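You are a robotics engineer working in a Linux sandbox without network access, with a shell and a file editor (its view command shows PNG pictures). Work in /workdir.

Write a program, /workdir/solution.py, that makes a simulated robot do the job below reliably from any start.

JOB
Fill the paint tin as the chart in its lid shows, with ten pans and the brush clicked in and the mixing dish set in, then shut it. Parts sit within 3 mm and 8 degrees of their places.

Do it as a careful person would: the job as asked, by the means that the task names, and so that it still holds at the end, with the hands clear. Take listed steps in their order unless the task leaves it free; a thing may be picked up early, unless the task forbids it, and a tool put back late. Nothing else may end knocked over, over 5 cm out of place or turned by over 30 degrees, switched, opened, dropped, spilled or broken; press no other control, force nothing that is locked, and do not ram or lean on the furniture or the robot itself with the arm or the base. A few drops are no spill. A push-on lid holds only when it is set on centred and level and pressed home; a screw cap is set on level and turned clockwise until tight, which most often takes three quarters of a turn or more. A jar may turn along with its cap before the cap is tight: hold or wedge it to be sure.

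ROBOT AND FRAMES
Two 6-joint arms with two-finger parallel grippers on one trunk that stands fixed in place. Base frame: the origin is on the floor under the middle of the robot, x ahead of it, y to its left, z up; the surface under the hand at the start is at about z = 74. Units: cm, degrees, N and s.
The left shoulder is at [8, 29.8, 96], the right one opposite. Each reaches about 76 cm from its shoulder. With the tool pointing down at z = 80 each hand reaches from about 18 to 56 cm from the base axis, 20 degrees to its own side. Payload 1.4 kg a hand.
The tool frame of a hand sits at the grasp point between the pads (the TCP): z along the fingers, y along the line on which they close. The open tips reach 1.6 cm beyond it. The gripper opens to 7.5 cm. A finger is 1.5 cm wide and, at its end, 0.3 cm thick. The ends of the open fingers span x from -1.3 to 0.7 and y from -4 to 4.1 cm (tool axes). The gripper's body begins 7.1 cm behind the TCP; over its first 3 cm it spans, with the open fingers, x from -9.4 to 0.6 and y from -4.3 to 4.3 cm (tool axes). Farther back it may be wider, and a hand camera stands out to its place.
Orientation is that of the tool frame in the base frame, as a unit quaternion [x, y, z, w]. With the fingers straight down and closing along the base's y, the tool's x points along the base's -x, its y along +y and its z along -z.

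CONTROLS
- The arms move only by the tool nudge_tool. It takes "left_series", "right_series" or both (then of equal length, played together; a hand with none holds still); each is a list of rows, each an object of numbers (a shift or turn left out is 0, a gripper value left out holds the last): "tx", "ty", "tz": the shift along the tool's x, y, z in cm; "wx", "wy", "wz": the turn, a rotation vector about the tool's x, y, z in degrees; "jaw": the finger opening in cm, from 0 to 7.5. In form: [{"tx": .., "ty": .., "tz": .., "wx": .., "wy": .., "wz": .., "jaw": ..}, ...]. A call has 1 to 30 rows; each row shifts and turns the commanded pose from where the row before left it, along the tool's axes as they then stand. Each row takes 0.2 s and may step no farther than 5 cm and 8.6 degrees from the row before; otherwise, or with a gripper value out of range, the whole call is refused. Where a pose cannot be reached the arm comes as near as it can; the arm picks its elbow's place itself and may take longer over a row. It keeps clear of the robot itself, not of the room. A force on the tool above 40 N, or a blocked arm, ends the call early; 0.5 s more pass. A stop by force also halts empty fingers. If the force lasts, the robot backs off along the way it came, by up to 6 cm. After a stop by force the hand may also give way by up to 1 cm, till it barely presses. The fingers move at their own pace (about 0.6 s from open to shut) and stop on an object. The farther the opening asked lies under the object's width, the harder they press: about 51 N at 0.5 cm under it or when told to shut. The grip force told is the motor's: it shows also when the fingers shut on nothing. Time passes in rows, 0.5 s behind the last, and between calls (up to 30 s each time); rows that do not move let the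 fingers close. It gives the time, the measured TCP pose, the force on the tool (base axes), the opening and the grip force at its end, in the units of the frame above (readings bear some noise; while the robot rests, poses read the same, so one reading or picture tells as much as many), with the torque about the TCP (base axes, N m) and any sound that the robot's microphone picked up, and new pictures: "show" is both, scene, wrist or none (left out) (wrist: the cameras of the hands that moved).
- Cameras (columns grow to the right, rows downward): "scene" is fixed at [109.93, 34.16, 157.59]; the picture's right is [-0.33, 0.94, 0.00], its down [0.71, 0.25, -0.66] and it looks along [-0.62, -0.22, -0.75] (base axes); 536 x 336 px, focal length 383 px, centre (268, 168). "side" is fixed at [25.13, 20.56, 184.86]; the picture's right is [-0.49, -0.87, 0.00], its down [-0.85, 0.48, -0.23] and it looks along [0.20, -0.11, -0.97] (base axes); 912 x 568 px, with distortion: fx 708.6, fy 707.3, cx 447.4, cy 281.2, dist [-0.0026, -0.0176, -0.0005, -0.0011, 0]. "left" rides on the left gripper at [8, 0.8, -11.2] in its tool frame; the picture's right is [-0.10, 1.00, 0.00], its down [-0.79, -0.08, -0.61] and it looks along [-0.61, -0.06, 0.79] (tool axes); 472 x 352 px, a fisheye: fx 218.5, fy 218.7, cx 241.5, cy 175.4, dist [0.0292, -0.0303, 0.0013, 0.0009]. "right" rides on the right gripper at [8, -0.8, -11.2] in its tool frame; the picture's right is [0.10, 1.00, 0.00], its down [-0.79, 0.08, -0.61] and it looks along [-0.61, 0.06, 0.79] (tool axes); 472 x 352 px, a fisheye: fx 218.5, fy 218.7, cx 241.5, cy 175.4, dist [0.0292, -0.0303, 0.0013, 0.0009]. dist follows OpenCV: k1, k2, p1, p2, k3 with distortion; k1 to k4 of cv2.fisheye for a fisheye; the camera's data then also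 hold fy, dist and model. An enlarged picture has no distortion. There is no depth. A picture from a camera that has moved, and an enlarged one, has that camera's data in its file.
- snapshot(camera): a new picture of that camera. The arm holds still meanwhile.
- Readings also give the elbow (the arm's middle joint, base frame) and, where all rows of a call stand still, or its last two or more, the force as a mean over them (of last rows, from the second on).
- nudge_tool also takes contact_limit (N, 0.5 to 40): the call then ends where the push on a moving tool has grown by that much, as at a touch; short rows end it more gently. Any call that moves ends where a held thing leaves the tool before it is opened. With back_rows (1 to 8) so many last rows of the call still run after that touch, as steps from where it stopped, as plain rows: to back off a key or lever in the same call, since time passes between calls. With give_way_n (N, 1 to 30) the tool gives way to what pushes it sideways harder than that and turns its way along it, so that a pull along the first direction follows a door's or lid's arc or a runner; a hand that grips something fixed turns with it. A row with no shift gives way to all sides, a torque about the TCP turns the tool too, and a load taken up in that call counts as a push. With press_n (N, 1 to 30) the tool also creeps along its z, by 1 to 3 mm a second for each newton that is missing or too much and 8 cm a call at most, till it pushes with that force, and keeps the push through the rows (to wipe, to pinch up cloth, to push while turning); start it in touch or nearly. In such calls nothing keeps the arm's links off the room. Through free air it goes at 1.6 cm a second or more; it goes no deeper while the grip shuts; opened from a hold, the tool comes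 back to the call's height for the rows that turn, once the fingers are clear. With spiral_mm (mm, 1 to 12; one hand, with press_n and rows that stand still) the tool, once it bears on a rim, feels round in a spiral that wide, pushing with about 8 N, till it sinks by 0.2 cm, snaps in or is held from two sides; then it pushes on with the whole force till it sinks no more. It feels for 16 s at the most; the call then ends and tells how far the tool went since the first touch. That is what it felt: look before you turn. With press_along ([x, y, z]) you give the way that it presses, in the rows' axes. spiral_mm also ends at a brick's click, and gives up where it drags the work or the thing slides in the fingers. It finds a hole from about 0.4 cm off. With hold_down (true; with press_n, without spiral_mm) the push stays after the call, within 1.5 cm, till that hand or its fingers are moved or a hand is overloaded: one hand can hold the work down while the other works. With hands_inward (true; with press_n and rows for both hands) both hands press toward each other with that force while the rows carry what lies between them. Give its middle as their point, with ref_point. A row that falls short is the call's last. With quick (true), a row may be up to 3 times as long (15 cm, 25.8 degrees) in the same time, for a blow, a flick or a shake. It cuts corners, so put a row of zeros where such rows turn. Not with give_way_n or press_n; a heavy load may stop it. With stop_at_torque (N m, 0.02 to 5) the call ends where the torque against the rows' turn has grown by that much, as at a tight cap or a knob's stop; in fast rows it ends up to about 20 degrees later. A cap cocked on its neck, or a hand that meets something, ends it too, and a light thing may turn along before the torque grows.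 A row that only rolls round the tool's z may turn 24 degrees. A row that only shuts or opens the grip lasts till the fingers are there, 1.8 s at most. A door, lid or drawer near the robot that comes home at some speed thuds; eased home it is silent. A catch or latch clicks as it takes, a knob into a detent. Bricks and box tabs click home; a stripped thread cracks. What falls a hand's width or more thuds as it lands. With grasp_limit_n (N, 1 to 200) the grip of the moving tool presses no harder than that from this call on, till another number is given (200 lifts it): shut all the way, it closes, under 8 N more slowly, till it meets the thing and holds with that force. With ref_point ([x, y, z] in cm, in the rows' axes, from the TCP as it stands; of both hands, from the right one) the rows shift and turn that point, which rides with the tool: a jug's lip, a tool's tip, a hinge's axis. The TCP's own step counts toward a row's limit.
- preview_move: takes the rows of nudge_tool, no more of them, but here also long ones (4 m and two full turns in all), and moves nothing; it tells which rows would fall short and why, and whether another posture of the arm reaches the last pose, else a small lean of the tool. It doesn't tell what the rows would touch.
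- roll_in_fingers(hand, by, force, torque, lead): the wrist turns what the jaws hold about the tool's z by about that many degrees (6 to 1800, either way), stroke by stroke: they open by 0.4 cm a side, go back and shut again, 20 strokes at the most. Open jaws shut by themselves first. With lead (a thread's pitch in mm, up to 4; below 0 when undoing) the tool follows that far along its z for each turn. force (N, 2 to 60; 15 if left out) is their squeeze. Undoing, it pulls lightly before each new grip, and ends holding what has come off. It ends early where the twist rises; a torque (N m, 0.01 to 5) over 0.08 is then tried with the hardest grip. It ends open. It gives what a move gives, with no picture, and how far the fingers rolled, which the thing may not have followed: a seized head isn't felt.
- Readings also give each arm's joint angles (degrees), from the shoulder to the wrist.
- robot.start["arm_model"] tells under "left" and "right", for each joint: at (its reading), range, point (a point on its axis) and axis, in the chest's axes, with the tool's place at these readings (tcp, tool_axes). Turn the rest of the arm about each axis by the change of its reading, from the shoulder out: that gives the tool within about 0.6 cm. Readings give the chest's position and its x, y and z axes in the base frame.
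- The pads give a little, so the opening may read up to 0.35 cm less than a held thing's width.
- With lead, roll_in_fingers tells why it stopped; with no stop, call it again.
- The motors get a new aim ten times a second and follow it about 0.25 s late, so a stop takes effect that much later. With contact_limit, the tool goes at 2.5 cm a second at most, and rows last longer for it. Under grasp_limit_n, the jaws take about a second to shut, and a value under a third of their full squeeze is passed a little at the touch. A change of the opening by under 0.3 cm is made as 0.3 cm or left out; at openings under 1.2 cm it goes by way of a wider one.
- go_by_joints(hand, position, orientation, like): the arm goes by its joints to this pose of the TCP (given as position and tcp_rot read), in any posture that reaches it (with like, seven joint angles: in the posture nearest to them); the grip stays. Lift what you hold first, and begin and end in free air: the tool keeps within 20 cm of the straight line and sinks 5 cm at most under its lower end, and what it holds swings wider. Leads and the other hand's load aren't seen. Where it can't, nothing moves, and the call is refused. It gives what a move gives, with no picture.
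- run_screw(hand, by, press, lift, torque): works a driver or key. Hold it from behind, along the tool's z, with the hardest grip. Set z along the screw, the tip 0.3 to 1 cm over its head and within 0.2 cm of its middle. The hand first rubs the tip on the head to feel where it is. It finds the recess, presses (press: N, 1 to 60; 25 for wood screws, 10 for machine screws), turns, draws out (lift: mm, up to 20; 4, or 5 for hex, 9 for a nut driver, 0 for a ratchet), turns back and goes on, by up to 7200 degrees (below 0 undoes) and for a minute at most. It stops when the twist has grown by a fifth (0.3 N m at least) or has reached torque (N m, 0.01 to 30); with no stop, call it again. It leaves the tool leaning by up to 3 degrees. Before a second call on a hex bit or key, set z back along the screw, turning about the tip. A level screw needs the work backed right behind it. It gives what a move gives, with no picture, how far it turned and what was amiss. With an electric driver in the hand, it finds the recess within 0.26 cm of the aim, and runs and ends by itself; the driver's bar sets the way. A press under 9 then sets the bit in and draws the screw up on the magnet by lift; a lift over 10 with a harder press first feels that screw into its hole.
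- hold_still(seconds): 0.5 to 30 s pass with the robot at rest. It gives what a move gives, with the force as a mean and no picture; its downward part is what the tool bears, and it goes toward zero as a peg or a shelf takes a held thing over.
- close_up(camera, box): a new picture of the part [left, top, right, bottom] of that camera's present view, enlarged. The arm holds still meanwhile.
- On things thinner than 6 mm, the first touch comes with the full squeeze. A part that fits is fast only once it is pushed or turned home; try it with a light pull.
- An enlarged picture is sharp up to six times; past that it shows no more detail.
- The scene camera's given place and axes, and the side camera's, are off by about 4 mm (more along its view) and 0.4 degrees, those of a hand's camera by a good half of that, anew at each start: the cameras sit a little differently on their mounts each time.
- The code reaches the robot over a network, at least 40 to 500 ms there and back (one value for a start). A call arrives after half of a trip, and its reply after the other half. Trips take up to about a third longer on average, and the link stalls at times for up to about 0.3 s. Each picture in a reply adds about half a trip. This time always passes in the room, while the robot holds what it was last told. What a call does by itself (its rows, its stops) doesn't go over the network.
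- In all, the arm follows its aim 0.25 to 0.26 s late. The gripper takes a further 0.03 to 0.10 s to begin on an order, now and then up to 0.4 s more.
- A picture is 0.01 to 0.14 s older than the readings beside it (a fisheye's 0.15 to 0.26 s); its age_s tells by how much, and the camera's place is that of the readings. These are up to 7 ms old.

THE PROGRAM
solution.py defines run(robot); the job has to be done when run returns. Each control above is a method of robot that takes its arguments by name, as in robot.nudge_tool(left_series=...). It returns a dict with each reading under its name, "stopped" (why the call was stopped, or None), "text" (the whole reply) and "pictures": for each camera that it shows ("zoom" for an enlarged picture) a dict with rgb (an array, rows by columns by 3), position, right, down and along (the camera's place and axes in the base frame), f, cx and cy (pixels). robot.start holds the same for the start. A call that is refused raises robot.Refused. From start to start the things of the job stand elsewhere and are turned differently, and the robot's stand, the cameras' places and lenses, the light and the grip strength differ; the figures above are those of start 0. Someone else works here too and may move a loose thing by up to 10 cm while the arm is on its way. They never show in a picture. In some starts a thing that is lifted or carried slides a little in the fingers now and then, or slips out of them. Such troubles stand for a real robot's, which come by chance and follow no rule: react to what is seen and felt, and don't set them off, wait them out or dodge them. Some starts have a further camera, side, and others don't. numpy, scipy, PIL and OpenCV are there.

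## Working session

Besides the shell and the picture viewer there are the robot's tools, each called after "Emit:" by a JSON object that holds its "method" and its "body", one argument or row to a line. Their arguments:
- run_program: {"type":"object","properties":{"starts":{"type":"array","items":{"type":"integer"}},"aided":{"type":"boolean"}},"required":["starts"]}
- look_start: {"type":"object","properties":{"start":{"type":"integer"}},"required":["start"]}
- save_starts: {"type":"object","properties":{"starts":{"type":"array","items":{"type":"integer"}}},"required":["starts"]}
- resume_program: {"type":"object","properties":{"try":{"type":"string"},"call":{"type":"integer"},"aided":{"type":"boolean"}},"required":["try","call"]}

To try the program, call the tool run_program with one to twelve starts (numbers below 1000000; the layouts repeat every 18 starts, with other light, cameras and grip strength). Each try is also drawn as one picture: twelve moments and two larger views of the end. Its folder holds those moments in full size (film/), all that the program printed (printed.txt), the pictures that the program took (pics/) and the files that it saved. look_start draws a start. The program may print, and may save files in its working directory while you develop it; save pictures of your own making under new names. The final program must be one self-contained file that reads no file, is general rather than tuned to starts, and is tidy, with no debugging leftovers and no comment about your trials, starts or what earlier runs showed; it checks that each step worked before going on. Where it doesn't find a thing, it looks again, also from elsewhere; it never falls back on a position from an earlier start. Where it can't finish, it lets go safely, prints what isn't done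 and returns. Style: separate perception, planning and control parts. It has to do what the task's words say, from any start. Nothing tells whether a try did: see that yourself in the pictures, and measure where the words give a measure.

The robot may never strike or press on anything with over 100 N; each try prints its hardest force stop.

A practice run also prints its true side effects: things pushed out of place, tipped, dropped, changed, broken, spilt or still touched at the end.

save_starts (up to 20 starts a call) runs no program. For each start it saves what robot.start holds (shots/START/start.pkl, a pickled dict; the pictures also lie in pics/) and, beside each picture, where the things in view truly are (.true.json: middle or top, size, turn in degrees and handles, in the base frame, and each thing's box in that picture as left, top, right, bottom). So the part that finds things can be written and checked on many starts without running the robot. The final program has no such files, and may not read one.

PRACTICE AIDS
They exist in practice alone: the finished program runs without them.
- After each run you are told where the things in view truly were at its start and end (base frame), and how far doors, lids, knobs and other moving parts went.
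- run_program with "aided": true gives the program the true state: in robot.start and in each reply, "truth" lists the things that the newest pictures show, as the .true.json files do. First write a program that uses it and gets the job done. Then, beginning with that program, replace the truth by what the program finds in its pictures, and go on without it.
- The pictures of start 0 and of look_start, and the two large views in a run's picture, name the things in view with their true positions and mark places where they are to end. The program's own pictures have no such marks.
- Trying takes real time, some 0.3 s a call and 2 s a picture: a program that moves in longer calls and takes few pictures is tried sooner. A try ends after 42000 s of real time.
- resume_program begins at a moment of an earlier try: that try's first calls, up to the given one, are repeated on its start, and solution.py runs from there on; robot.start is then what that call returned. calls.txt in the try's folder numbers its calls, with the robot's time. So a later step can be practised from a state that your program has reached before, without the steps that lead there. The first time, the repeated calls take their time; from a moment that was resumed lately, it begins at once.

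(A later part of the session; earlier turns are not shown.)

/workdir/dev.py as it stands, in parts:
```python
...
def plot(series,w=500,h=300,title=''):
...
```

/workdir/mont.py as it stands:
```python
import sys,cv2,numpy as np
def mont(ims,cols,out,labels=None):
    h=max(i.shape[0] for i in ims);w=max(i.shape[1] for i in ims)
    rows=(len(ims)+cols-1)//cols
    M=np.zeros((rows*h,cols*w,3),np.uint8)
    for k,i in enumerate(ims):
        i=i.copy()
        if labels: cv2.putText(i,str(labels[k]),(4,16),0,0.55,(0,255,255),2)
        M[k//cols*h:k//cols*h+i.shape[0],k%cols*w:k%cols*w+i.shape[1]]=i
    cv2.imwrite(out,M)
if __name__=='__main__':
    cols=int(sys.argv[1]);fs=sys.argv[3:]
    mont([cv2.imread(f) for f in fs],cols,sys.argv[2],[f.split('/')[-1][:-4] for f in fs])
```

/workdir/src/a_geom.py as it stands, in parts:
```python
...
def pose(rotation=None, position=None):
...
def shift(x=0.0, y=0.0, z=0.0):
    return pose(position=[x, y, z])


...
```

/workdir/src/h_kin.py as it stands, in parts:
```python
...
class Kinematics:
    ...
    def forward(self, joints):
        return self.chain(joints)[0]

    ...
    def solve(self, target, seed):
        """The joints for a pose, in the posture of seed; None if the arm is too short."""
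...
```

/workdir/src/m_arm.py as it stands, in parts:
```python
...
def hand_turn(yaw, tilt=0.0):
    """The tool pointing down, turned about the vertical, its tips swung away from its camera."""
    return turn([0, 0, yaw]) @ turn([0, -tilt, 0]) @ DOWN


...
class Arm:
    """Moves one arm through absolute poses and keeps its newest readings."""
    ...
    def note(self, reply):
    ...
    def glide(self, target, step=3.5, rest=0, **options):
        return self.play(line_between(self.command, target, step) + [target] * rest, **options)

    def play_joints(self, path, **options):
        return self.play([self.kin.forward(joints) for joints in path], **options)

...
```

```bash
cd /workdir && cat src/c_shapes.py src/d_find.py
```

```text
# =============================================================================
# Perception: the shapes of the tin, the parts and the fingers
# =============================================================================

# Tin frame: origin under the middle of its base, x toward the dish, y toward the lid.
TIN_HALF = np.array([8.9, 5.9])
TIN_FLOOR, RIB_TOP, CLIP_TOP, TIN_RIM, CHART_Z = 0.3, 0.6, 1.1, 1.3, 0.475
LID_Y = 11.81
CELLS = [(-6.8 + 2.2 * i, y) for y in (2.7, -2.7) for i in range(5)]
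HINGE = shift(0, 5.9, TIN_RIM)

# Part frames: origin in the middle, y along the length, z up when seated.
PAN_HALF = np.array([0.95, 1.5, 0.5])
PAINT_HALF = np.array([0.85, 1.4])
DISH_HALF = np.array([1.5, 4.2, 0.55])
BRUSH_HALF = np.array([0.45, 5.2, 0.45])

TIP_Z = 1.6


def lid_frame(raised):
    """Carries the flat-open lid, in the tin's frame, to where it is when raised by an angle."""
    return HINGE @ spin(x=raised) @ inverse(HINGE)


def chart_edges():
    edges = Edges()
    for x, y in CELLS:
        for a, b, out in rectangle_sides([x - 0.01, LID_Y + y, CHART_Z], 0.902, 1.695, 0.25):
            edges.add(a, b, out, 5 if out[0] else 3)
    return edges


CHART_EDGES = chart_edges()


def tray_edges(eye, centre, half_x, half_y, free_slope):
    """The border of a tray's white floor, where the tray's own wall does not hide it."""
    edges = Edges()
    for a, b, out in rectangle_sides(centre, half_x, half_y, 0.8):
        slope = (eye - a) @ out / max(eye[2] - a[2], 1e-3)
        edges.add(a, b, -out, 30 if out[0] else 44, float(slope < free_slope))
    return edges


def tin_edges(eye, extra):
    """The open tin; extra holds how far the lid is raised."""
    lid = lid_frame(extra[0])
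    lid_eye = apply(inverse(lid), eye)
    chart = CHART_EDGES + tray_edges(lid_eye, [0, LID_Y, CHART_Z], 8.32, 5.313, 0.25)
    return tray_edges(eye, [0, 0, TIN_FLOOR], 8.595, 5.586, 0.05) + chart.placed(lid)


def block_edges(eye, half, taper, radii, density):
    """The outline of a white block against darker surroundings.

    The block narrows downward by taper a side; radii round its bottom, upright and top edges.
    """
    def corner(signs):
        inset = taper * (signs[2] < 0)
        return np.array(signs) * (half - [inset, inset, 0])

    def normal(axis, sign):
        return unit(np.eye(3)[axis] * sign - UP * (taper / half[2] / 2 if axis < 2 else 0))

    edges = Edges()
    for axis in range(3):
        a, b = (axis + 1) % 3, (axis + 2) % 3
        for sign_a, sign_b in itertools.product((-1, 1), repeat=2):
            signs = np.ones(3)
            signs[a], signs[b] = sign_a, sign_b
            start, end = corner(signs - 2 * np.eye(3)[axis]), corner(signs)
            middle, faces = (start + end) / 2, (normal(a, sign_a), normal(b, sign_b))
            if ((eye - middle) @ faces[0] > 0) == ((eye - middle) @ faces[1] > 0):
                continue
            run = (end - start) / 2 - 0.25 * unit(end - start)
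            out = unit(np.cross(middle - eye, run))
            out *= np.sign(out @ middle)
            middle += radii[1 if axis == 2 else 1 + int(signs[2])] * (out - faces[0] - faces[1])
            edges.add(middle - run, middle + run, -out, max(3, round(density * half[axis])))
    return edges


PP=dict(taper=0.034,r=0.149,near=0.019,far=0.004,farz=0.008,outn=-0.009,h=0.5,rb=0.1,rt=0.02)
def pan_edges(eye, extra=()):
    """A pan: its outline, and the bright rim round the paint."""
    edges = block_edges(eye, np.array([.95,1.5,PP['h']]), PP['taper'], (PP['rb'], PP['r'], PP['rt']), 10)
    if eye[2] > PAN_HALF[2]:
        top = [0, 0, PP['h']]
        for a, b, out in rectangle_sides(top, *PAINT_HALF, 0.2):
            d = out*PP['near'] if (eye - a) @ out > 0 else out*PP['far']+UP*PP['farz']
            edges.add(a+d, b+d, out, 18 if out[0] else 11)
        for a, b, out in rectangle_sides(top, *PAN_HALF[:2], 0.25):
            if (eye - a) @ out > 1.0:
                edges.add(a+out*PP['outn'], b+out*PP['outn'], -out, 12 if out[0] else 8, 0.5)
    return edges


def finger_edges(jaw, eye):
    """The outline of the two fingertips in the tool's frame."""
    edges = Edges()
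    for side in (-1, 1):
        def outer(up):
            return [0.6, side * (jaw / 2 + 0.271 + 0.178 * up), TIP_Z - up]

        def inner(x, up):
            return [x, side * (jaw / 2 + 0.015 + 0.016 * up), TIP_Z - up]

        edges.add(outer(0.3), outer(1.8), [0, side, 0], 12)
        edges.add([0.6, side * (jaw / 2 + 0.03), 1.467], [0.6, side * (jaw / 2 + 0.1), 1.467], UP, 2, 3)
        if jaw / 2 - side * eye[1] > 0.6:
            edges.add(inner(-1.002, 0.3), inner(-2.943, 3.0), [0, -side, 0], 14)
            edges.add(inner(0.4, 0.0), inner(-0.55, 0.0), [0, -side, 0], 5)
    return edges


def finger_section(side, jaw, up):
    """The corners of a finger's cross-section, so far above its tip, in the tool's frame."""
    thickness = 0.28 + 0.18 * min(up, 2.8) + 0.55 * max(up - 2.8, 0.0)
    return [[x, side * (jaw / 2 + y), TIP_Z - up]
            for x in (0.62, -0.75 - 0.75 * up) for y in (0.0, thickness)]


def box_corners(half):
    return np.array(list(itertools.product((-1, 1), repeat=3))) * half


def cover_solid(view, corners, margin):
    """Mark in a view the pixels that a convex solid hides, with a margin in cm."""
    pairs = np.array(list(itertools.combinations(corners, 2)))
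    points = np.concatenate([pairs[:, 0] * t + pairs[:, 1] * (1 - t) for t in np.linspace(0, 1, 5)])
    hull = cv2.convexHull(np.clip(view.project(points), -4000, 4000).astype(np.int32))
    width = margin * view.focal[0] / length(np.mean(corners, 0) - view.position)
    cv2.fillConvexPoly(view.cover, hull, 1)
    cv2.polylines(view.cover, [hull], True, 1, max(1, int(2 * width)))


def cover_hand(view, tool, jaw, margin):
    """Mark in a hand camera's view what the hand itself hides."""
    for side in (-1, 1):
        for low, high in ((0.0, 2.8), (2.8, 8.7)):
            corners = finger_section(side, jaw, low) + finger_section(side, jaw, high)
            cover_solid(view, apply(tool, corners), margin)
    cover_solid(view, apply(tool @ shift(-4.4, 0, -8.5), box_corners([5.2, 5.6, 1.5])), margin)

# =============================================================================
# Perception: finding the tin
# =============================================================================


def tin_template(cell):
    """How white the open tin is from above, about its hinge, with zero mean."""
    x, y = np.meshgrid(np.arange(-9.0, 9.01, cell), np.arange(-12.0, 12.01, cell) + 5.9)
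    white = np.zeros(x.shape, np.float32)
    white[(np.abs(x) < 8.45) & (np.abs(y) < 5.45)] = 0.8
    white[(np.abs(x) < 8.3) & (np.abs(y - LID_Y) < 5.3)] = 1.0
    for cell_x, cell_y in CELLS:
        white[(np.abs(x - cell_x) < 0.9) & (np.abs(y - LID_Y - cell_y) < 1.7)] = 0.1
    white -= ndimage.gaussian_filter(white, 1.5 / cell, mode="constant", cval=0.35)
    return white - white.mean()


def search_tin(view, guess, span, turns, cell):
    """The pose near the guess, within a span and by one of the turns, that looks most like the tin."""
    template = tin_template(cell)
    best, best_pose = -np.inf, guess
    for angle in turns:
        hinge = guess @ shift(y=5.9) @ spin(z=angle)
        x_range, y_range = (-9.0 - span, 9.01 + span), (-12.0 - span, 12.01 + span)
        image, seen = view.plan_view(hinge @ shift(z=0.5), x_range, y_range, cell)
        white, seen = image.min(axis=2).astype(np.float32), seen.astype(np.float32)
        blurred = [cv2.GaussianBlur(a, (0, 0), 1.5 / cell) for a in (white * seen, seen)]
        detail = (white - blurred[0] / (blurred[1] + 1e-3)) * seen
        _, score, _, spot = cv2.minMaxLoc(cv2.matchTemplate(detail, template, cv2.TM_CCORR))
        if score > best:
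            best, best_pose = score, hinge @ shift(spot[0] * cell - span, spot[1] * cell - span - 5.9)
    return best_pose


def fit_tin(views, guess, raised=0.0, reaches=(0.6, 0.45, 0.3, 0.2, 0.12, 0.1)):
    return fit_edges(views, tin_edges, guess, [2, 2, 2, 6, 6, 6, 2], reaches, [raised])


# =============================================================================
# Perception: finding the parts
# =============================================================================


def paint_outlines(view, near, within):
    """Corners of four-sided patches, as large as a pan's paint, that a white rim encloses."""
    scale = view.focal[0] / length(near - view.position)
    white = cv2.GaussianBlur(view.rgb.min(axis=2), (0, 0), 0.8)
    found = []
    for level in np.linspace(0.35, 0.9, 8) * np.percentile(white, 99.5):
        contours, _ = cv2.findContours((white < level).astype(np.uint8), cv2.RETR_LIST,
                                       cv2.CHAIN_APPROX_SIMPLE)
        for contour in contours:
            area = -cv2.contourArea(contour, oriented=True)
            if not 1.0 < area / scale ** 2 < 7.5:
                continue
            hull = cv2.convexHull(contour)
            if area < 0.9 * cv2.contourArea(hull) or len(hull) < 4:
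                continue
            corners = cv2.approxPolyN(hull, 4).reshape(-1, 2).astype(np.float32)
            middle = corners.mean(0)
            if (area > 0.9 * cv2.contourArea(corners)
                    and length(middle - view.project(near)) < within * scale
                    and all(length(middle - c.mean(0)) > 0.3 * scale for c in found)):
                found.append(corners)
    return found


def poses_from_outline(view, corners):
    """The poses of a pan that put its paint's corners at these pixels, best first."""
    rays = view.rays(corners) @ view.pose[:3, :3]
    flat = rays[:, :2] / rays[:, 2:]
    if cv2.contourArea(flat.astype(np.float32), oriented=True) > 0:
        flat = flat[::-1]
    model = np.array([[1, 1, 0], [-1, 1, 0], [-1, -1, 0], [1, -1, 0]]) * np.r_[PAINT_HALF, 0]
    options = []
    for first in (0, 1):
        _, turns, shifts, errors = cv2.solvePnPGeneric(model, np.roll(flat, first, 0), np.eye(3), None,
                                                       flags=cv2.SOLVEPNP_IPPE)
        for r, t, error in zip(turns, shifts, errors):
            m = view.pose @ pose(cv2.Rodrigues(r)[0], t.ravel()) @ shift(z=-PAN_HALF[2])
            options.append((float(error[0]), m))
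    return [m for _, m in sorted(options, key=lambda option: option[0])]


def fit_pan(view, guess, reaches=(0.12, 0.08, 0.05, 0.04, 0.03)):
    return fit_edges([view], pan_edges, guess, [1, 1, 1, 15, 15, 15], reaches)


def find_pans(view, near, within):
    """Fits of the pans whose paint shows near a point."""
    fits = []
    for corners in paint_outlines(view, near, within):
        options = [fit_pan(view, m) for m in poses_from_outline(view, corners)
                   if abs(length(m[:3, 3] - view.position) / length(near - view.position) - 1) < 0.3]
        if options:
            fits.append(max(options, key=lambda fit: fit.share))
    return [fit for fit in fits if fit.share > 0.55]
```

```bash
cd /workdir && cat src/h_kin.py src/m_arm.py src/x1.py dev.py build.py truth.py
```

```text
# =============================================================================
# Planning: the arm's kinematics
# =============================================================================

MOVING_JOINTS = [0, 1, 3, 4, 5, 6]


class Kinematics:
    """One arm's forward and inverse kinematics, from the model that the robot gives."""

    def __init__(self, start, hand):
        model = start["arm_model"][hand]
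        chest = pose(np.array(start["chest axes"]).T, start["chest position"])
        self.home = np.array(model["at"])[MOVING_JOINTS]
        self.low, self.high = np.array(model["range"])[MOVING_JOINTS].T
        self.points = apply(chest, np.array(model["point"])[MOVING_JOINTS])
        self.axes = unit(np.array(model["axis"])[MOVING_JOINTS] @ chest[:3, :3].T)
        u, _, vt = np.linalg.svd(np.array(model["tool_axes"]).T)
        self.tool = chest @ pose(u @ vt, model["tcp"])
        self.shoulder = self.points[0]

    def chain(self, joints):
        """The tool's pose, and a point on and the direction of each joint's axis."""
        rotation, offset = np.eye(3), np.zeros(3)
        points, axes = np.empty((6, 3)), np.empty((6, 3))
        for i in range(6):
            points[i], axes[i] = rotation @ self.points[i] + offset, rotation @ self.axes[i]
            rotation = rotation @ turn(self.axes[i] * (joints[i] - self.home[i]))
            offset = points[i] - rotation @ self.points[i]
        return pose(rotation, offset) @ self.tool, points, axes

    def forward(self, joints):
        return self.chain(joints)[0]

    def jacobian(self, joints, point=None):
        """Shift (of the TCP or a given point) and turn in base axes, per degree of each joint."""
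        tool, points, axes = self.chain(joints)
        lever = (tool[:3, 3] if point is None else point) - points
        return np.vstack([np.radians(np.cross(axes, lever)).T, axes.T])

    def solve(self, target, seed):
        """The joints for a pose, in the posture of seed; None if the arm is too short."""
        joints = np.array(seed, float)
        for _ in range(40):
            tool, points, axes = self.chain(joints)
            miss = np.r_[target[:3, 3] - tool[:3, 3],
                         np.degrees(cv2.Rodrigues(target[:3, :3] @ tool[:3, :3].T)[0].ravel())]
            if length(miss) < 1e-3:
                return joints
            jacobian = np.vstack([np.radians(np.cross(axes, tool[:3, 3] - points)).T, axes.T])
            step = np.linalg.solve(jacobian.T @ jacobian + 1e-5 * np.eye(6), jacobian.T @ miss)
            joints += step / max(1.0, np.abs(step).max() / 25)
            joints[2] = min(joints[2], 177.0)
        return None

    def margin(self, joints):
        """How many degrees the nearest joint is from its limit."""
        if joints is None:
            return -90.0
        return float(np.minimum(joints - self.low, self.high - joints).min())

# =============================================================================
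# Control: one arm
# =============================================================================

DOWN = np.diag([-1.0, 1.0, -1.0])
ROW_SHIFT, ROW_TURN, CALL_ROWS = 4.5, 8.0, 30


def hand_turn(yaw, tilt=0.0):
    """The tool pointing down, turned about the vertical, its tips swung away from its camera."""
    return turn([0, 0, yaw]) @ turn([0, -tilt, 0]) @ DOWN


def line_between(a, b, shift_step, turn_step=ROW_TURN):
    """Poses from a (left out) to b, on a straight line."""
    run, swing = b[:3, 3] - a[:3, 3], turn_vector(a[:3, :3].T @ b[:3, :3])
    count = max(1, int(np.ceil(max(length(run) / shift_step, length(swing) / turn_step))))
    return [pose(a[:3, :3] @ turn(swing * t), a[:3, 3] + run * t)
            for t in np.arange(1, count + 1) / count]


class Arm:
    """Moves one arm through absolute poses and keeps its newest readings."""

    def __init__(self, robot, hand):
        self.robot, self.hand = robot, hand
        self.kin = Kinematics(robot.start, hand)
        self.note(robot.start)
        self.command = self.tool.copy()
        self.mount = None

    def note(self, reply):
        hand = self.hand
        self.reply = reply
        self.tool = pose(Rotation.from_quat(reply[hand + "_tcp_rot"]).as_matrix(), reply[hand + "_position"])
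        read = np.array(reply[hand + "_joint angles"])[MOVING_JOINTS]
        solved = self.kin.solve(self.tool, read)
        self.joints = read if solved is None else solved
        self.jaw = reply[hand + "_grip_width"]
        self.force = np.array(reply[hand + "_contact_force"])

    def play(self, poses, jaw=None, **options):
        """Command the poses, a row each. False if the robot stopped early."""
        rows, last = [], self.command
        for target in poses:
            for m in line_between(last, target, ROW_SHIFT):
                row = dict(zip(("tx", "ty", "tz", "wx", "wy", "wz"), map(float, step_between(last, m))))
                rows.append(row if jaw is None else {**row, "jaw": float(jaw)})
                last = m
        for first in range(0, len(rows), CALL_ROWS):
            series = {self.hand + "_series": rows[first:first + CALL_ROWS]}
            self.note(self.robot.nudge_tool(**series, **options))
            if self.reply["stopped"]:
                self.command = self.tool.copy()
                return False
        self.command = last
        return True

    def glide(self, target, step=3.5, rest=0, **options):
        return self.play(line_between(self.command, target, step) + [target] * rest, **options)

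    def play_joints(self, path, **options):
        return self.play([self.kin.forward(joints) for joints in path], **options)

    def resync(self):
        """Make the commanded pose known exactly, by naming it outright."""
        self.note(self.robot.go_by_joints(hand=self.hand, position=self.tool[:3, 3].tolist(),
                                          orientation=Rotation.from_matrix(self.tool[:3, :3]).as_quat().tolist()))

import pickle,time
np.set_printoptions(precision=2, suppress=True, linewidth=200)
LOG=[]
def dump(): pickle.dump(LOG,open('log.pkl','wb'))
def slim(r): return {k:v for k,v in r.items() if k not in('pictures','arm_model')}
import sys,pickle,json,glob
for f in sorted(glob.glob('/workdir/src/[a-w]_*.py')): exec(compile(open(f).read(),f,'exec'))
from mont import mont
from truth import truth
np.set_printoptions(precision=3,suppress=True,linewidth=200)
def loadpic(f):
    d=json.load(open(f[:-4]+'.json')); d['rgb']=cv2.imread(f)[:,:,::-1].copy(); return d
def save(name,rgb): cv2.imwrite('/workdir/v/'+name+'.png',np.ascontiguousarray(rgb[:,:,::-1]))
def meas(r,h): return pose(Rotation.from_quat(r[h+'_tcp_rot']).as_matrix(),r[h+'_position'])
def draw(v,edges,S=2,im=None,col=(255,0,0),rad=16):
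    if im is None: im=cv2.resize(v.rgb,None,fx=S,fy=S,interpolation=cv2.INTER_CUBIC)
    px=v.project(edges.points); ok=v.shows(px)&~v.covered(px)&(edges.rows[:,9]>0)
    for p in (px[ok]+.5)*S-.5: cv2.circle(im,tuple((p*16).astype(int)),rad,col,-1,cv2.LINE_AA,4)
    return im
def drawfit(v,model,f,**k): return draw(v,model(apply(inverse(f.pose),v.position),f.extra).placed(f.pose),**k)
def plot(series,w=500,h=300,title=''):
    im=np.full((h,w,3),255,np.uint8)
    X=np.concatenate([s[0] for s in series]);Y=np.concatenate([s[1] for s in series])
    x0,x1,y0,y1=X.min(),X.max()+1e-9,Y.min(),Y.max()+1e-9
    f=lambda x,y:np.column_stack([50+(np.asarray(x)-x0)/(x1-x0)*(w-60),h-25-(np.asarray(y)-y0)/(y1-y0)*(h-45)]).astype(int)
    for t in np.linspace(0,1,5):
        p=f([x0+t*(x1-x0)],[y0+t*(y1-y0)])[0]
        cv2.line(im,(p[0],20),(p[0],h-25),(220,220,220));cv2.line(im,(50,p[1]),(w-10,p[1]),(220,220,220))
        cv2.putText(im,f'{x0+t*(x1-x0):.2f}',(p[0]-20,h-8),0,.4,(0,0,0));cv2.putText(im,f'{y0+t*(y1-y0):.2f}',(2,p[1]+4),0,.4,(0,0,0))
    for s,c in zip(series,[(200,0,0),(0,0,200),(0,150,0),(0,150,200),(150,0,150),(100,100,0)]*3):
        P=f(s[0],s[1]); cv2.polylines(im,[P],False,c,1,cv2.LINE_AA)
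        for p in P: cv2.circle(im,tuple(p),2,c,-1)
    cv2.putText(im,title,(55,14),0,.5,(0,0,0))
    return im
import glob,sys
s=''.join(open(f).read().rstrip('\n')+'\n\n\n' for f in sorted(glob.glob('/workdir/src/[a-w]_*.py')))
for f in sys.argv[1:]: s+=open(f).read()+'\n'
open('/workdir/solution.py','w').write(s.rstrip('\n')+'\n')
import json,glob
def truth(i):
    d={}
    for f in sorted(glob.glob(f'shots/{i}/pics/*.true.json')):
        for t in json.load(open(f))['things']:
            d[t['name']]=t
    return d
```

```bash
cd /workdir && cat e.py t8.py calib.py && ls start0/pics shots/9/pics runs/004_start0 runs/004_start0/pics && cat shots/9/pics/000_scene.true.json | head -c 2500; ls v
```

```text
def run(robot):
    a=Arm(robot,'left')
    a.glide(pose(hand_turn(20,5),[46,26,84]),jaw=0,rest=2)
    T0=a.tool.copy()
    print(a.command[:3,3],a.tool[:3,3])
    a.resync(); print(a.reply['text'][:300]); a.command=T0
    q0=a.kin.solve(T0,a.joints)
    def rec(tag,qc): LOG.append((tag,qc.copy(),a.joints.copy(),slim(a.reply)))
    for j in range(6):
        amp=2.0 if j!=0 else 1.2
        seq=list(np.arange(0,amp+.01,amp/10))+list(np.arange(amp,-amp-.01,-amp/10))+list(np.arange(-amp,.01,amp/10))
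        for d in seq:
            q=q0.copy();q[j]+=d
            a.play_joints([q]);rec(('j',j),q)
    a.glide(pose(hand_turn(20,5),[46,26,77.5]),rest=2)
    for z in np.r_[np.arange(77,70,-.5),np.arange(70,78,.5)]:
        ok=a.glide(pose(hand_turn(20,5),[46,26,z]),rest=3); rec('press',a.kin.solve(a.command,a.joints))
        if not ok or a.force[2]>33: break
    a.glide(pose(hand_turn(20,5),[46,26,84]),rest=3)
    dump()
from dev import *
st=pickle.load(open('shots/0/start.pkl','rb'))
KK={h:Kinematics(st,h) for h in('left','right')}
def ok(K,T):
    az=heading(T[:3,3]-K.shoulder); s=K.axes[0][2]
    q=K.solve(T,[az*s,45,75,50,90,0])
    if q is None: return None
    q[5]=wrap(q[5])
    return q if K.margin(q)>4 and q[2]>33 else None
def mintilt(h,F,hgt):
    for tilt in (10,0,20,-10,25,30,35,40,-20,-30):
        for flip in (0,180):
            T=F@spin(z=flip)@pose(hand_turn(0,tilt),[0,0,hgt])@shift(z=-1.6)
            if ok(KK[h],T) is not None and ok(KK[h],shift(z=2)@T) is not None: return tilt
    return None
fm=lambda t:' --' if t is None else f'{t:3d}'
for i in range(18):
    d=truth(i);t=d['paint tin'];Tt=pose(turn([0,0,t['yaw']]),np.array(t['centre'])-[0,0,.6])
    s=f'{i:2d} '
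    for h in KK:
        s+=h[0].upper()+':'+''.join(fm(mintilt(h,Tt@shift(x,y),.7)) for x,y in CELLS)+' dish'+fm(mintilt(h,Tt@shift(5.8,0),.7))+' br'+fm(mintilt(h,Tt@shift(-3.3,0),.7))+' | '
    far=[]
    for k,v in d.items():
        if k in('paint tin','paint tin lid','grey work mat','brush rest','white paint pan','grey paint pan'): continue
        F=pose(turn([0,0,v['yaw']]),v['centre'])
        r=[mintilt(h,F@spin(z=a),0) for a in (0,90) for h in KK]
        if 'pan' in k and r[0] is None and r[1] is None or 'dish' in k or 'brush' in k: far.append(k.split()[0][:4]+str([x for x in r[:2] if x is not None])+str([x for x in r[2:] if x is not None]))
    print(s,' '.join(far))
from dev import *
def calibrate(items,model,PP,keys,reaches,sig=.05,verbose=True):
    """items: [view,pose]"""
    for reach in reaches:
        M=[]
        for v,T in items:
            eye=apply(inverse(T),v.position); e=model(eye,())
            seen,spots,n,w=match_edges(v,e.placed(T),max(1.5,reach*v.focal[0]/length(eye)))
            dr=[]
            for k in keys:
                PP[k]+=1e-5; dr.append((model(eye,()).points[seen]-e.points[seen])/1e-5); PP[k]-=1e-5
            M.append((v,T,e.points[seen],np.array(dr),spots,n,w))
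        nk=len(keys);N=nk+6*len(items); x=np.zeros(N)
        Js=[];rs=[];ws=[]
        for i,(v,T,pts,dr,spots,n,w) in enumerate(M):
            f=lambda a:np.sum((v.project(apply(moved(T,a[nk:]),pts+np.tensordot(a[:nk],dr,1)))-spots)*n,1)
            r0=f(np.zeros(nk+6)); J=np.zeros((len(r0),N))
            for j,e in enumerate(np.eye(nk+6)): J[:,j if j<nk else j+6*i]=(f(e*1e-4)-r0)/1e-4
            Js.append(J);rs.append(r0);ws.append(w)
        J=np.vstack(Js);r0=np.concatenate(rs);w0=np.concatenate(ws)
        for s in (2,1,.7,.5,.5):
            w=w0/(1+((r0+J@x)/s)**2)
            H=J.T@(J*w[:,None])+np.diag([(.3/sig)**2]*nk+[1e-3]*(N-nk)); x=-np.linalg.solve(H,J.T@(w*r0))
        for j,k in enumerate(keys): PP[k]+=x[j]
        for i,it in enumerate(items): it[1]=moved(it[1],x[nk+6*i:][:6])
    r=(r0+J@x)[w0>.3]
    print({k:round(float(v),3) for k,v in PP.items()},'res',np.percentile(abs(r),[50,75,90]))
runs/004_start0:
calls.txt
film
film.png
log.pkl
pics
printed.txt
solution.py

runs/004_start0/pics:
000_left.json
000_left.png
000_right.json
000_right.png
000_scene.json
000_scene.png
000_side.json
000_side.png
005_left.json
005_left.png
006_zoom.json
006_zoom.png
007_zoom.json
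007_zoom.png
012_left.json
012_left.png
013_zoom.json
013_zoom.png
014_zoom.json
014_zoom.png
019_left.json
019_left.png
020_zoom.json
020_zoom.png
021_zoom.json
021_zoom.png
026_left.json
026_left.png
027_zoom.json
027_zoom.png
028_zoom.json
028_zoom.png
033_left.json
033_left.png
034_zoom.json
034_zoom.png
035_zoom.json
035_zoom.png
040_left.json
040_left.png
041_zoom.json
041_zoom.png
046_left.json
046_left.png
047_zoom.json
047_zoom.png
052_left.json
052_left.png
053_zoom.json
053_zoom.png
058_left.json
058_left.png
059_zoom.json
059_zoom.png
064_left.json
064_left.png
065_zoom.json
065_zoom.png
070_left.json
070_left.png
071_zoom.json
071_zoom.png
076_left.json
076_left.png
077_zoom.json
077_zoom.png

shots/9/pics:
000_left.json
000_left.png
000_left.true.json
000_right.json
000_right.png
000_right.true.json
000_scene.json
000_scene.png
000_scene.true.json
000_side.json
000_side.png
000_side.true.json

start0/pics:
000_left.json
000_left.png
000_right.json
000_right.png
000_scene.json
000_scene.png
000_side.json
000_side.png
{"time_s": 0.0, "things": [{"name": "paint tin", "centre": [52.9, 8.9, 75.4], "size": [17.8, 11.8, 1.3], "yaw": 91.0, "tilt": 0, "foot_top_z": [74.8, 76.1], "box": [248, 145, 312, 203]}, {"name": "mixing dish", "centre": [39.7, 35.2, 75.3], "size": [3.0, 8.4, 1.1], "yaw": 6.0, "tilt": 0, "foot_top_z": [74.8, 75.9], "box": [286, 253, 309, 294]}, {"name": "yellow paint pan", "centre": [64.1, 15.9, 75.3], "size": [1.9, 3.0, 1.0], "yaw": -16.0, "tilt": 0, "foot_top_z": [74.8, 75.8], "box": [224, 173, 237, 185]}, {"name": "orange paint pan", "centre": [60.0, -9.3, 75.3], "size": [1.9, 3.0, 1.0], "yaw": 17.0, "tilt": 0, "foot_top_z": [74.8, 75.8], "box": [276, 122, 283, 131]}, {"name": "red paint pan", "centre": [51.3, 40.2, 75.3], "size": [1.9, 3.0,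 1.0], "yaw": -154.0, "tilt": 0, "foot_top_z": [74.8, 75.8], "box": [232, 267, 241, 282]}, {"name": "pink paint pan", "centre": [42.1, -5.8, 75.3], "size": [1.9, 3.0, 1.0], "yaw": 121.0, "tilt": 0, "foot_top_z": [74.8, 75.8], "box": [330, 144, 342, 152]}, {"name": "purple paint pan", "centre": [53.2, 45.4, 75.3], "size": [1.9, 3.0, 1.0], "yaw": 10.0, "tilt": 0, "foot_top_z": [74.8, 75.8], "box": [210, 284, 224, 302]}, {"name": "blue paint pan", "centre": [42.6, -20.1, 75.3], "size": [1.9, 3.0, 1.0], "yaw": -93.0, "tilt": 0, "foot_top_z": [74.8, 75.8]}, {"name": "teal paint pan", "centre": [59.7, -28.4, 75.3], "size": [1.9, 3.0, 1.0], "yaw": 67.0, "tilt": 0, "foot_top_z": [74.8, 75.8], "box": [295, 89, 306, 97]}, {"name": "green paint pan", "centre": [58.3, 20.8, 75.3], "size": [1.9, 3.0, 1.0], "yaw": 96.0, "tilt": 0, "foot_top_z": [74.8, 75.8], "box": [237, 194, 251, 204]}, {"name": "brown paint pan", "centre": [62.5, -22.9, 75.3], "size": [1.9, 3.0, 1.0], "yaw": 54.0, "tilt": 0, "foot_top_z": [74.8, 75.8], "box": [282, 96, 292, 104]}, {"name": "black paint pan", "centre": [66.3, 32.8, 75.3], "size": [1.9, 3.0, 1.0], "yaw": -140.0, "tilt": 0, "foot_top_z": [74.8, 75.8], "box": [185, 219, 196, 233]}, {"name": "pocket brush", "centre": [62.7, 41.8, 75.8], "size": [10.4, 0.9, 0.9], "yaw": -89.0, "tilt": 0, "foot_top_z": [75.4, 76.3], "box": [170, 242, 196, 284]}, {"name": "white paint pan", "centre": [48.3, -23.4, 75.3], "size": [1.9, 3.0, 1.0], "yaw": -90.0, "tilt": 0, "foot_top_z": [74.8, 75.8]}, {"name": "paint tin lid", "centre": [41.1, 8.7, 75.4], "moves": "turns", "axis": [0.01, -1.0, 0.0], "pivot": [47.0, 8.8, 76.1], "now": 180.0, "shut_open": [0.0, 180.0], "box": [293, 155, 352, 216]}, {"name": "grey paint pan",cal.pkl
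m.png
m2.png
scene0.png
scene1.png
side0.png
side1.png
side2.png
```

View /workdir/start0/pics/000_side.png

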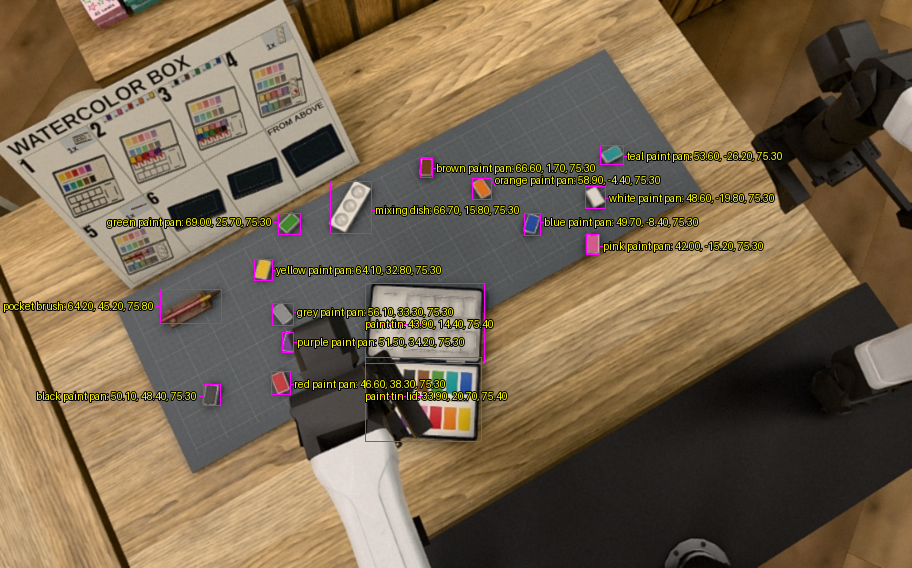

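View /workdir/start0/pics/000_scene.png

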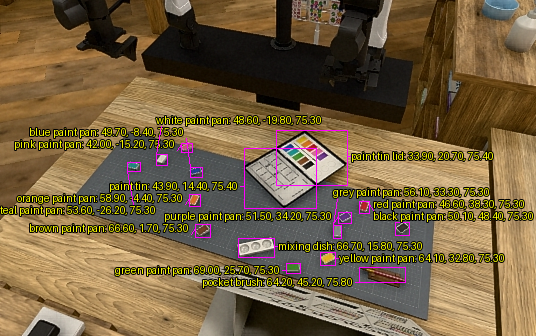

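```bash
cd /workdir && cat > t9.py <<'E'
from dev import *
L=pickle.load(open('runs/006_start9/log.pkl','rb'))
ims=[]
for j in range(6):
    R=[l for l in L if l[0]==('j',j)]
    c=np.array([l[1][j] for l in R]);m=np.array([l[2][j] for l in R])
    ims.append(plot([(c-c[0],m-c[0])],title=f'J{j+1}'))
mont(ims,3,'v/m.png')
E
python3 t9.py; sed -n 1,12p runs/006_start9/calls.txt | cut -c1-300; cat runs/006_start9/printed.txt | head -30
```

```text
1 2.6 s nudge_tool
2 3.7 s go_by_joints
3 4.8 s nudge_tool
4 5.9 s nudge_tool
5 7.0 s nudge_tool
6 8.1 s nudge_tool
7 9.3 s nudge_tool
8 10.3 s nudge_tool
9 11.4 s nudge_tool
10 12.5 s nudge_tool
11 13.6 s nudge_tool
12 14.7 s nudge_tool
[46. 26. 84.] [45.63 25.63 84.27]
clock: 3.7
left_position: [45.62, 25.55, 84.27]
left_tcp_rot: [-0.161, 0.986, 0.004, 0.039]
left_contact_force: [-0.6, 0.0, 1.0]
left_moment: [0.01, 0.0, 0.02]
left_grip_width: 0.0
left_gripper_force: 42.0
left_joint angles: [4.6, 38.0, 0.0, 84.8, 53.0, 91.5, 23.1]
left_elbow: [24.19, 28.48, 116.81]
```

View /workdir/v/m.png

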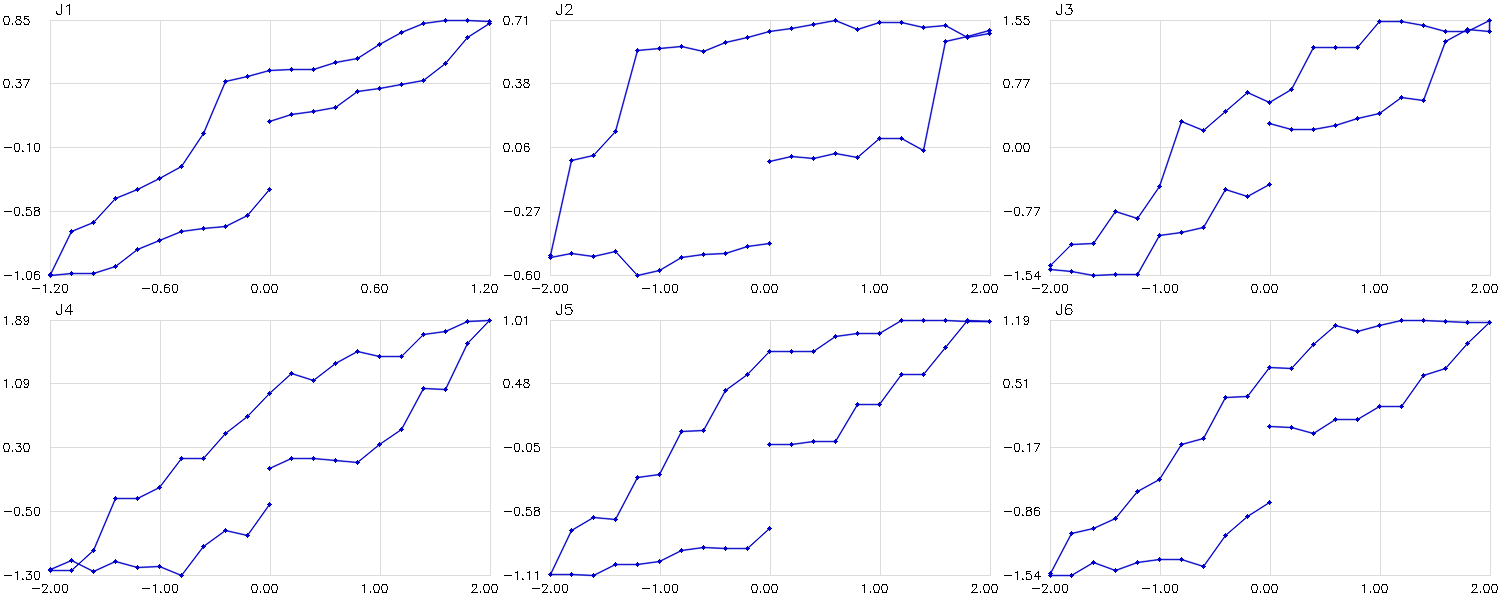

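```bash
cd /workdir && cat > e.py <<'E'
def run(robot):
    a=Arm(robot,'left')
    rng=np.random.default_rng(0)
    for base in ([50,10,82],[38,30,82]):
      T0=pose(hand_turn(-10,10),base)
      a.glide(T0,jaw=0,rest=2)
      def method(name,q):
        up=a.kin.solve(shift(z=3)@a.kin.forward(q),q)-q
        if name[0]=='L':
            n=int(name[1:])
            off=np.where(up<0,-1,1)*np.maximum(abs(up),[1.3,3.2,2.0,2.4,2.6,2.2])
            off[[0,4,5]]=[1.3,2.6,2.2]
            return [q+off]*3+[q+off*(1-t) for t in np.arange(1,n+1)/n]+[q]
        if name[0]=='D':
            hold=int(name[1:]); n=24//hold
            band=np.array([.4,1.2,.6,.8,.9,.6])
            return [q+band*2.6*(1-.75*i/n)*(-1)**i for i in range(n) for _ in range(hold)]+[q,q]
      for name in ('L2','L5','L12','D1','D2','D3'):
        E=[]
        for k in range(8):
            T=shift(*rng.uniform(-.4,.4,3))@T0
            q=a.kin.solve(T,a.joints)
            a.play_joints(method(name,q))
            e1=a.tool[:3,3]-T[:3,3]; dq=a.joints-q
            a.note(robot.hold_still(seconds=2))
            E.append(np.r_[e1,a.tool[:3,3]-T[:3,3]-e1,dq])
        E=np.array(E); print(base,name,'mean',E.mean(0),'\n                  sd',E.std(0))
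E
python3 build.py src/x1.py e.py
```

```text
(no output)
```

Emit:
{"method": "run_program", "body": {
  "starts": [9]
}}

```text
start 9: the program ran to its end; ended at 853 s after 242 calls; force stops 0; side effects: none; picture: runs/007_start9/film.png
truly, at the start (base frame, cm): paint tin middle [52.9, 8.9, 75.4], turned 91.0 degrees; mixing dish middle [39.7, 35.2, 75.3], turned 6.0 degrees; yellow paint pan middle [64.1, 15.9, 75.3], turned -16.0 degrees; orange paint pan middle [60.0, -9.3, 75.3], turned 17.0 degrees; red paint pan middle [51.3, 40.2, 75.3], turned -154.0 degrees; pink paint pan middle [42.1, -5.8, 75.3], turned 121.0 degrees; purple paint pan middle [53.2, 45.4, 75.3], turned 10.0 degrees; blue paint pan middle [42.6, -20.1, 75.3], turned -93.0 degrees; teal paint pan middle [59.7, -28.4, 75.3], turned 67.0 degrees; green paint pan middle [58.3, 20.8, 75.3], turned 96.0 degrees; brown paint pan middle [62.5, -22.9, 75.3], turned 54.0 degrees; black paint pan middle [66.3, 32.8, 75.3], turned -140.0 degrees; pocket brush middle [62.7, 41.8, 75.8], turned -89.0 degrees; white paint pan middle [48.3, -23.4, 75.3], turned -90.0 degrees; paint tin lid middle [41.1, 8.7, 75.4], turned to 180.0 degrees (shut 0.0, open 180.0); grey paint pan middle [54.8, 29.8, 75.3], turned -79.0 degrees
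truly, at the end (base frame, cm): paint tin middle [52.9, 8.9, 75.4], turned 91.0 degrees; mixing dish middle [39.7, 35.2, 75.3], turned 6.0 degrees; yellow paint pan middle [64.1, 15.9, 75.3], turned -16.0 degrees; orange paint pan middle [60.0, -9.3, 75.3], turned 17.0 degrees; red paint pan middle [51.3, 40.2, 75.3], turned -154.0 degrees; pink paint pan middle [42.1, -5.8, 75.3], turned 121.0 degrees; purple paint pan middle [53.2, 45.4, 75.3], turned 10.0 degrees; blue paint pan middle [42.6, -20.1, 75.3], turned -93.0 degrees; teal paint pan middle [59.7, -28.4, 75.3], turned 67.0 degrees; green paint pan middle [58.3, 20.8, 75.3], turned 96.0 degrees; brown paint pan middle [62.5, -22.9, 75.3], turned 54.0 degrees; black paint pan middle [66.3, 32.8, 75.3], turned -140.0 degrees; pocket brush middle [62.7, 41.8, 75.8], turned -89.0 degrees; grey paint pan middle [54.8, 29.8, 75.3], turned -79.0 degrees; paint tin lid middle [41.1, 8.7, 75.4], turned to 180.0 degrees (shut 0.0, open 180.0); brush rest middle [62.7, 42.6, 75.4], turned -89.0 degrees
truly, parts that move: paint tin lid turns from 0 (shut) to 180 (open) degrees: 180 at the start, 180 to 180 on the way, 180 at the end
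[50, 10, 82] L2 mean [ 0.22 -0.3   1.16  0.04  0.   -0.05  0.44 -0.94 -0.92  0.88  0.86  0.82] 
                  sd [0.22 0.08 0.2  0.02 0.01 0.03 0.15 0.48 1.25 0.75 0.13 0.23]
[50, 10, 82] L5 mean [ 0.27 -0.36  1.36 -0.01  0.03 -0.08  0.48 -1.2  -0.89  0.79  0.83  0.73] 
                  sd [0.13 0.09 0.09 0.02 0.02 0.06 0.13 0.25 0.44 0.25 0.11 0.11]
[50, 10, 82] L12 mean [ 0.27 -0.35  1.3  -0.01  0.03 -0.07  0.47 -1.3  -0.58  0.52  0.82  0.69] 
                  sd [0.08 0.06 0.14 0.02 0.01 0.07 0.08 0.15 0.34 0.22 0.09 0.09]
[50, 10, 82] D1 mean [-0.11  0.05  0.07  0.01  0.    0.   -0.05 -0.25  0.31  0.06 -0.17 -0.18] 
                  sd [0.19 0.15 0.37 0.01 0.01 0.01 0.09 0.3  0.38 0.22 0.19 0.12]
[50, 10, 82] D2 mean [ 0.07  0.15  0.19 -0.01  0.01 -0.01 -0.19 -0.21 -0.06  0.18 -0.   -0.12] 
                  sd [0.23 0.12 0.34 0.01 0.01 0.01 0.08 0.5  0.97 0.54 0.08 0.08]
[50, 10, 82] D3 mean [-0.05  0.21  0.07  0.    0.    0.   -0.22 -0.43  0.65 -0.24 -0.1  -0.24] 
                  sd [0.19 0.08 0.25 0.01 0.01 0.01 0.07 0.34 0.85 0.47 0.12 0.11]
[38, 30, 82] L2 mean [ 0.22  0.05  0.74  0.04  0.01 -0.02  0.2  -0.94 -0.65  1.02  0.67  0.43] 
                  sd [0.05 0.06 0.07 0.02 0.01 0.   0.09 0.11 0.2  0.24 0.09 0.09]
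[38, 30, 82] L5 mean [ 0.35  0.11  0.81  0.   -0.01 -0.03  0.11 -0.99 -0.75  0.9   0.73  0.46] 
                  sd [0.08 0.06 0.06 0.03 0.02 0.01 0.1  0.15 0.17 0.18 0.14 0.13]
[38, 30, 82] L12 mean [ 0.41  0.11  0.8  -0.    0.02 -0.03  0.07 -0.83 -0.99  1.03  0.57  0.21] 
                  sd [0.06 0.07 0.05 0.02 0.01 0.01 0.13 0.13 0.18 0.19 0.1  0.24]
[38, 30, 82] D1 mean [ 0.23  0.25  0.31  0.   -0.   -0.   -0.71 -0.15 -0.64  0.58 -0.77 -1.04] 
                  sd [0.11 0.09 0.11 0.01 0.   0.   0.15 0.28 0.32 0.3  0.06 0.21]
[38, 30, 82] D2 mean [ 0.25  0.31  0.15 -0.01  0.   -0.   -0.78  0.26 -0.81  0.56 -0.67 -0.94] 
                  sd [0.18 0.05 0.15 0.01 0.01 0.01 0.07 0.27 0.44 0.42 0.11 0.12]
[38, 30, 82] D3 mean [ 0.12  0.34  0.    0.    0.    0.   -0.78  0.54 -0.8   0.69 -0.57 -0.89] 
                  sd [0.13 0.09 0.1  0.01 0.   0.   0.18 0.27 0.35 0.28 0.16 0.22]
```

```bash
cd /workdir && cat t5.py t6.py; sed -n '/^def run/,$p' runs/005_start9/solution.py; cat runs/004_start0/pics/006_zoom.json; echo; cat runs/004_start0/pics/005_left.json
```

```text
from dev import *
def meas(r,h): return pose(Rotation.from_quat(r[h+'_tcp_rot']).as_matrix(),r[h+'_position'])
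L=pickle.load(open('runs/005_start9/log.pkl','rb'))
MOUNT=np.array([[-0.097, -0.7872, -0.609, 7.9408], [0.9953, -0.0768, -0.0592, 0.7652], [-0.0002, -0.6118, 0.791, -11.153], [0.0, 0.0, 0.0, 1.0]])
u,_,vt=np.linalg.svd(MOUNT[:3,:3]);MOUNT[:3,:3]=u@vt
V=[]
for l in L[:12]:
    v=View(l['pic']); v.pose=MOUNT.copy(); V.append((v,l['read']['left_grip_width']))
P0=dict(t0=.15,k=.2,d1=1.8,k2=.55,xe=-.4,s=.85,y0=0.,ky=0.,zt=1.6,kx=0.,cx=0.,cy=0.,cz=0.)
def model(jaw,P):
    e=Edges(); eye=MOUNT[:3,3]
    for s in (-1,1):
        yi=lambda d:s*(jaw/2+P['y0']+P['ky']*d)
        yo=lambda d:s*(jaw/2+P['t0']+P['k']*min(d,P['d1'])+P['k2']*max(0,d-P['d1']))
        for a,b,n in ((.25,1.4,8),(2.6,4.2,8)):
            e.add([.6+P['kx']*a,yo(a),1.6-a],[.6+P['kx']*b,yo(b),1.6-b],[0,s,0],n)
        vis=(s*(jaw/2)-eye[1])*s>0.6
        e.add([.6,s*(jaw/2+.04),P['zt']],[.6,s*(jaw/2+.11),P['zt']],[0,0,1],2)
        if jaw>1:
            if vis:
                e.add([P['xe']-P['s']*.3,yi(.3),1.6-.3],[P['xe']-P['s']*3,yi(3),1.6-3],[0,-s,0],14)
                e.add([.4,yi(0),1.6],[P['xe']+.2,yi(0),1.6],[0,-s,0],5)
    return e.placed(shift(P['cx'],P['cy'],P['cz']))
P=dict(P0);keys=[k for k in P if k not in('kx',)]
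for reach in (10,8,6,4,3,2,2):
    M=[]
    for v,jaw in V[1::2]:
        e=model(jaw,P)
        seen,spots,nrm,w=match_edges(v,e,reach)
        dr={k:(model(jaw,{**P,k:P[k]+1e-4}).points[seen]-e.points[seen])/1e-4 for k in keys}
        M.append((v,e.points[seen],dr,spots,nrm,w))
    def res(x):
        return np.concatenate([np.sum((v.project(pts+sum(dr[k]*x[j] for j,k in enumerate(keys)))-spots)*nrm,1)*w for v,pts,dr,spots,nrm,w in M]+[np.array([(x[j]+P[k]-P0[k])*(2 if k not in('zt',) else 10) for j,k in enumerate(keys)])])
    r=least_squares(res,np.zeros(len(keys)),loss='cauchy',f_scale=reach/4)
    for j,k in enumerate(keys): P[k]+=r.x[j]
print({k:round(float(v),3) for k,v in P.items()},np.median(abs(r.fun)),np.percentile(abs(r.fun),90))
ims=[]
for v,jaw in V[1::2][::2]+V[-1:]:
    S=2;im=cv2.resize(v.rgb,None,fx=S,fy=S,interpolation=cv2.INTER_CUBIC)
    for p in (v.project(model(jaw,P).points)+.5)*S-.5: cv2.circle(im,tuple((p*16).astype(int)),20,(255,0,0),-1,cv2.LINE_AA,4)
    ims.append(im[180:560,:,::-1])
mont(ims,2,'v/m.png')
import dev
from calib import *
L=pickle.load(open('runs/004_start0/log.pkl','rb'))
items=[]
for i,p in ((20,[46.6,38.3,75.3]),(22,[46.6,38.3,75.3]),(24,[50.1,48.4,75.3])):
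    v=View(L[i]['pic'])
    for f in find_pans(v,np.array(p),3): items.append([v,f.pose]);print(f.share)
calibrate(items,pan_edges,dev.PP,['taper','r','near','far','farz','outn','rb','rt'],[.08,.06,.05,.04,.03,.03])
for v,T in items: print(T[:3,3],T[:3,2],fit_pan(v,T).share)
def run(robot):
    a=A(robot,'left'); b=A(robot,'right')
    a.go(T(down(0),[28,-2+8,86]),still=2)
    a.go(T(down(0),[28,6,80]),still=2)
    for j in (7.5,6,4.5,3,1.5,0):
        a.go(a.cmd,jaw=j,still=4,tag='jaw')
        a.shot(None,'jaw')
        a.shot([166,110,316,260],'jaw')
    a.go(T(down(0),[28,6,84]),jaw=3,still=2)
    b.go(T(down(90,25),[28,-14,90]),still=2)
    b.go(T(down(90,35),[28,-7,82]),still=2)
    b.shot(None,'other'); b.shot([181,120,301,240],'other')
    b.go(T(down(90,35),[28,-14,90]),still=2)
    a.go(T(down(-70),[28,6,84]),jaw=3,still=2)
    b.go(T(down(90,35),[28,-11,82]),still=2)
    b.shot(None,'other'); b.shot([181,120,301,240],'other')
    dump()
{"position": [37.85, 19.66, 94.29], "right": [0.5984, 0.8013, 0.0031], "down": [0.6248, -0.4691, 0.6242], "along": [0.5016, -0.3716, -0.7813], "f": 390.7, "cx": 237.2, "cy": 375.9, "age_s": 0.165}
{"position": [37.85, 19.66, 94.29], "right": [0.5984, 0.8013, 0.0032], "down": [0.6247, -0.469, 0.6242], "along": [0.5017, -0.3716, -0.7812], "f": 218.5, "cx": 241.5, "cy": 175.4, "fy": 218.7, "dist": [0.0292, -0.0303, 0.0013, 0.0009], "model": "fisheye", "age_s": 0.189}
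```

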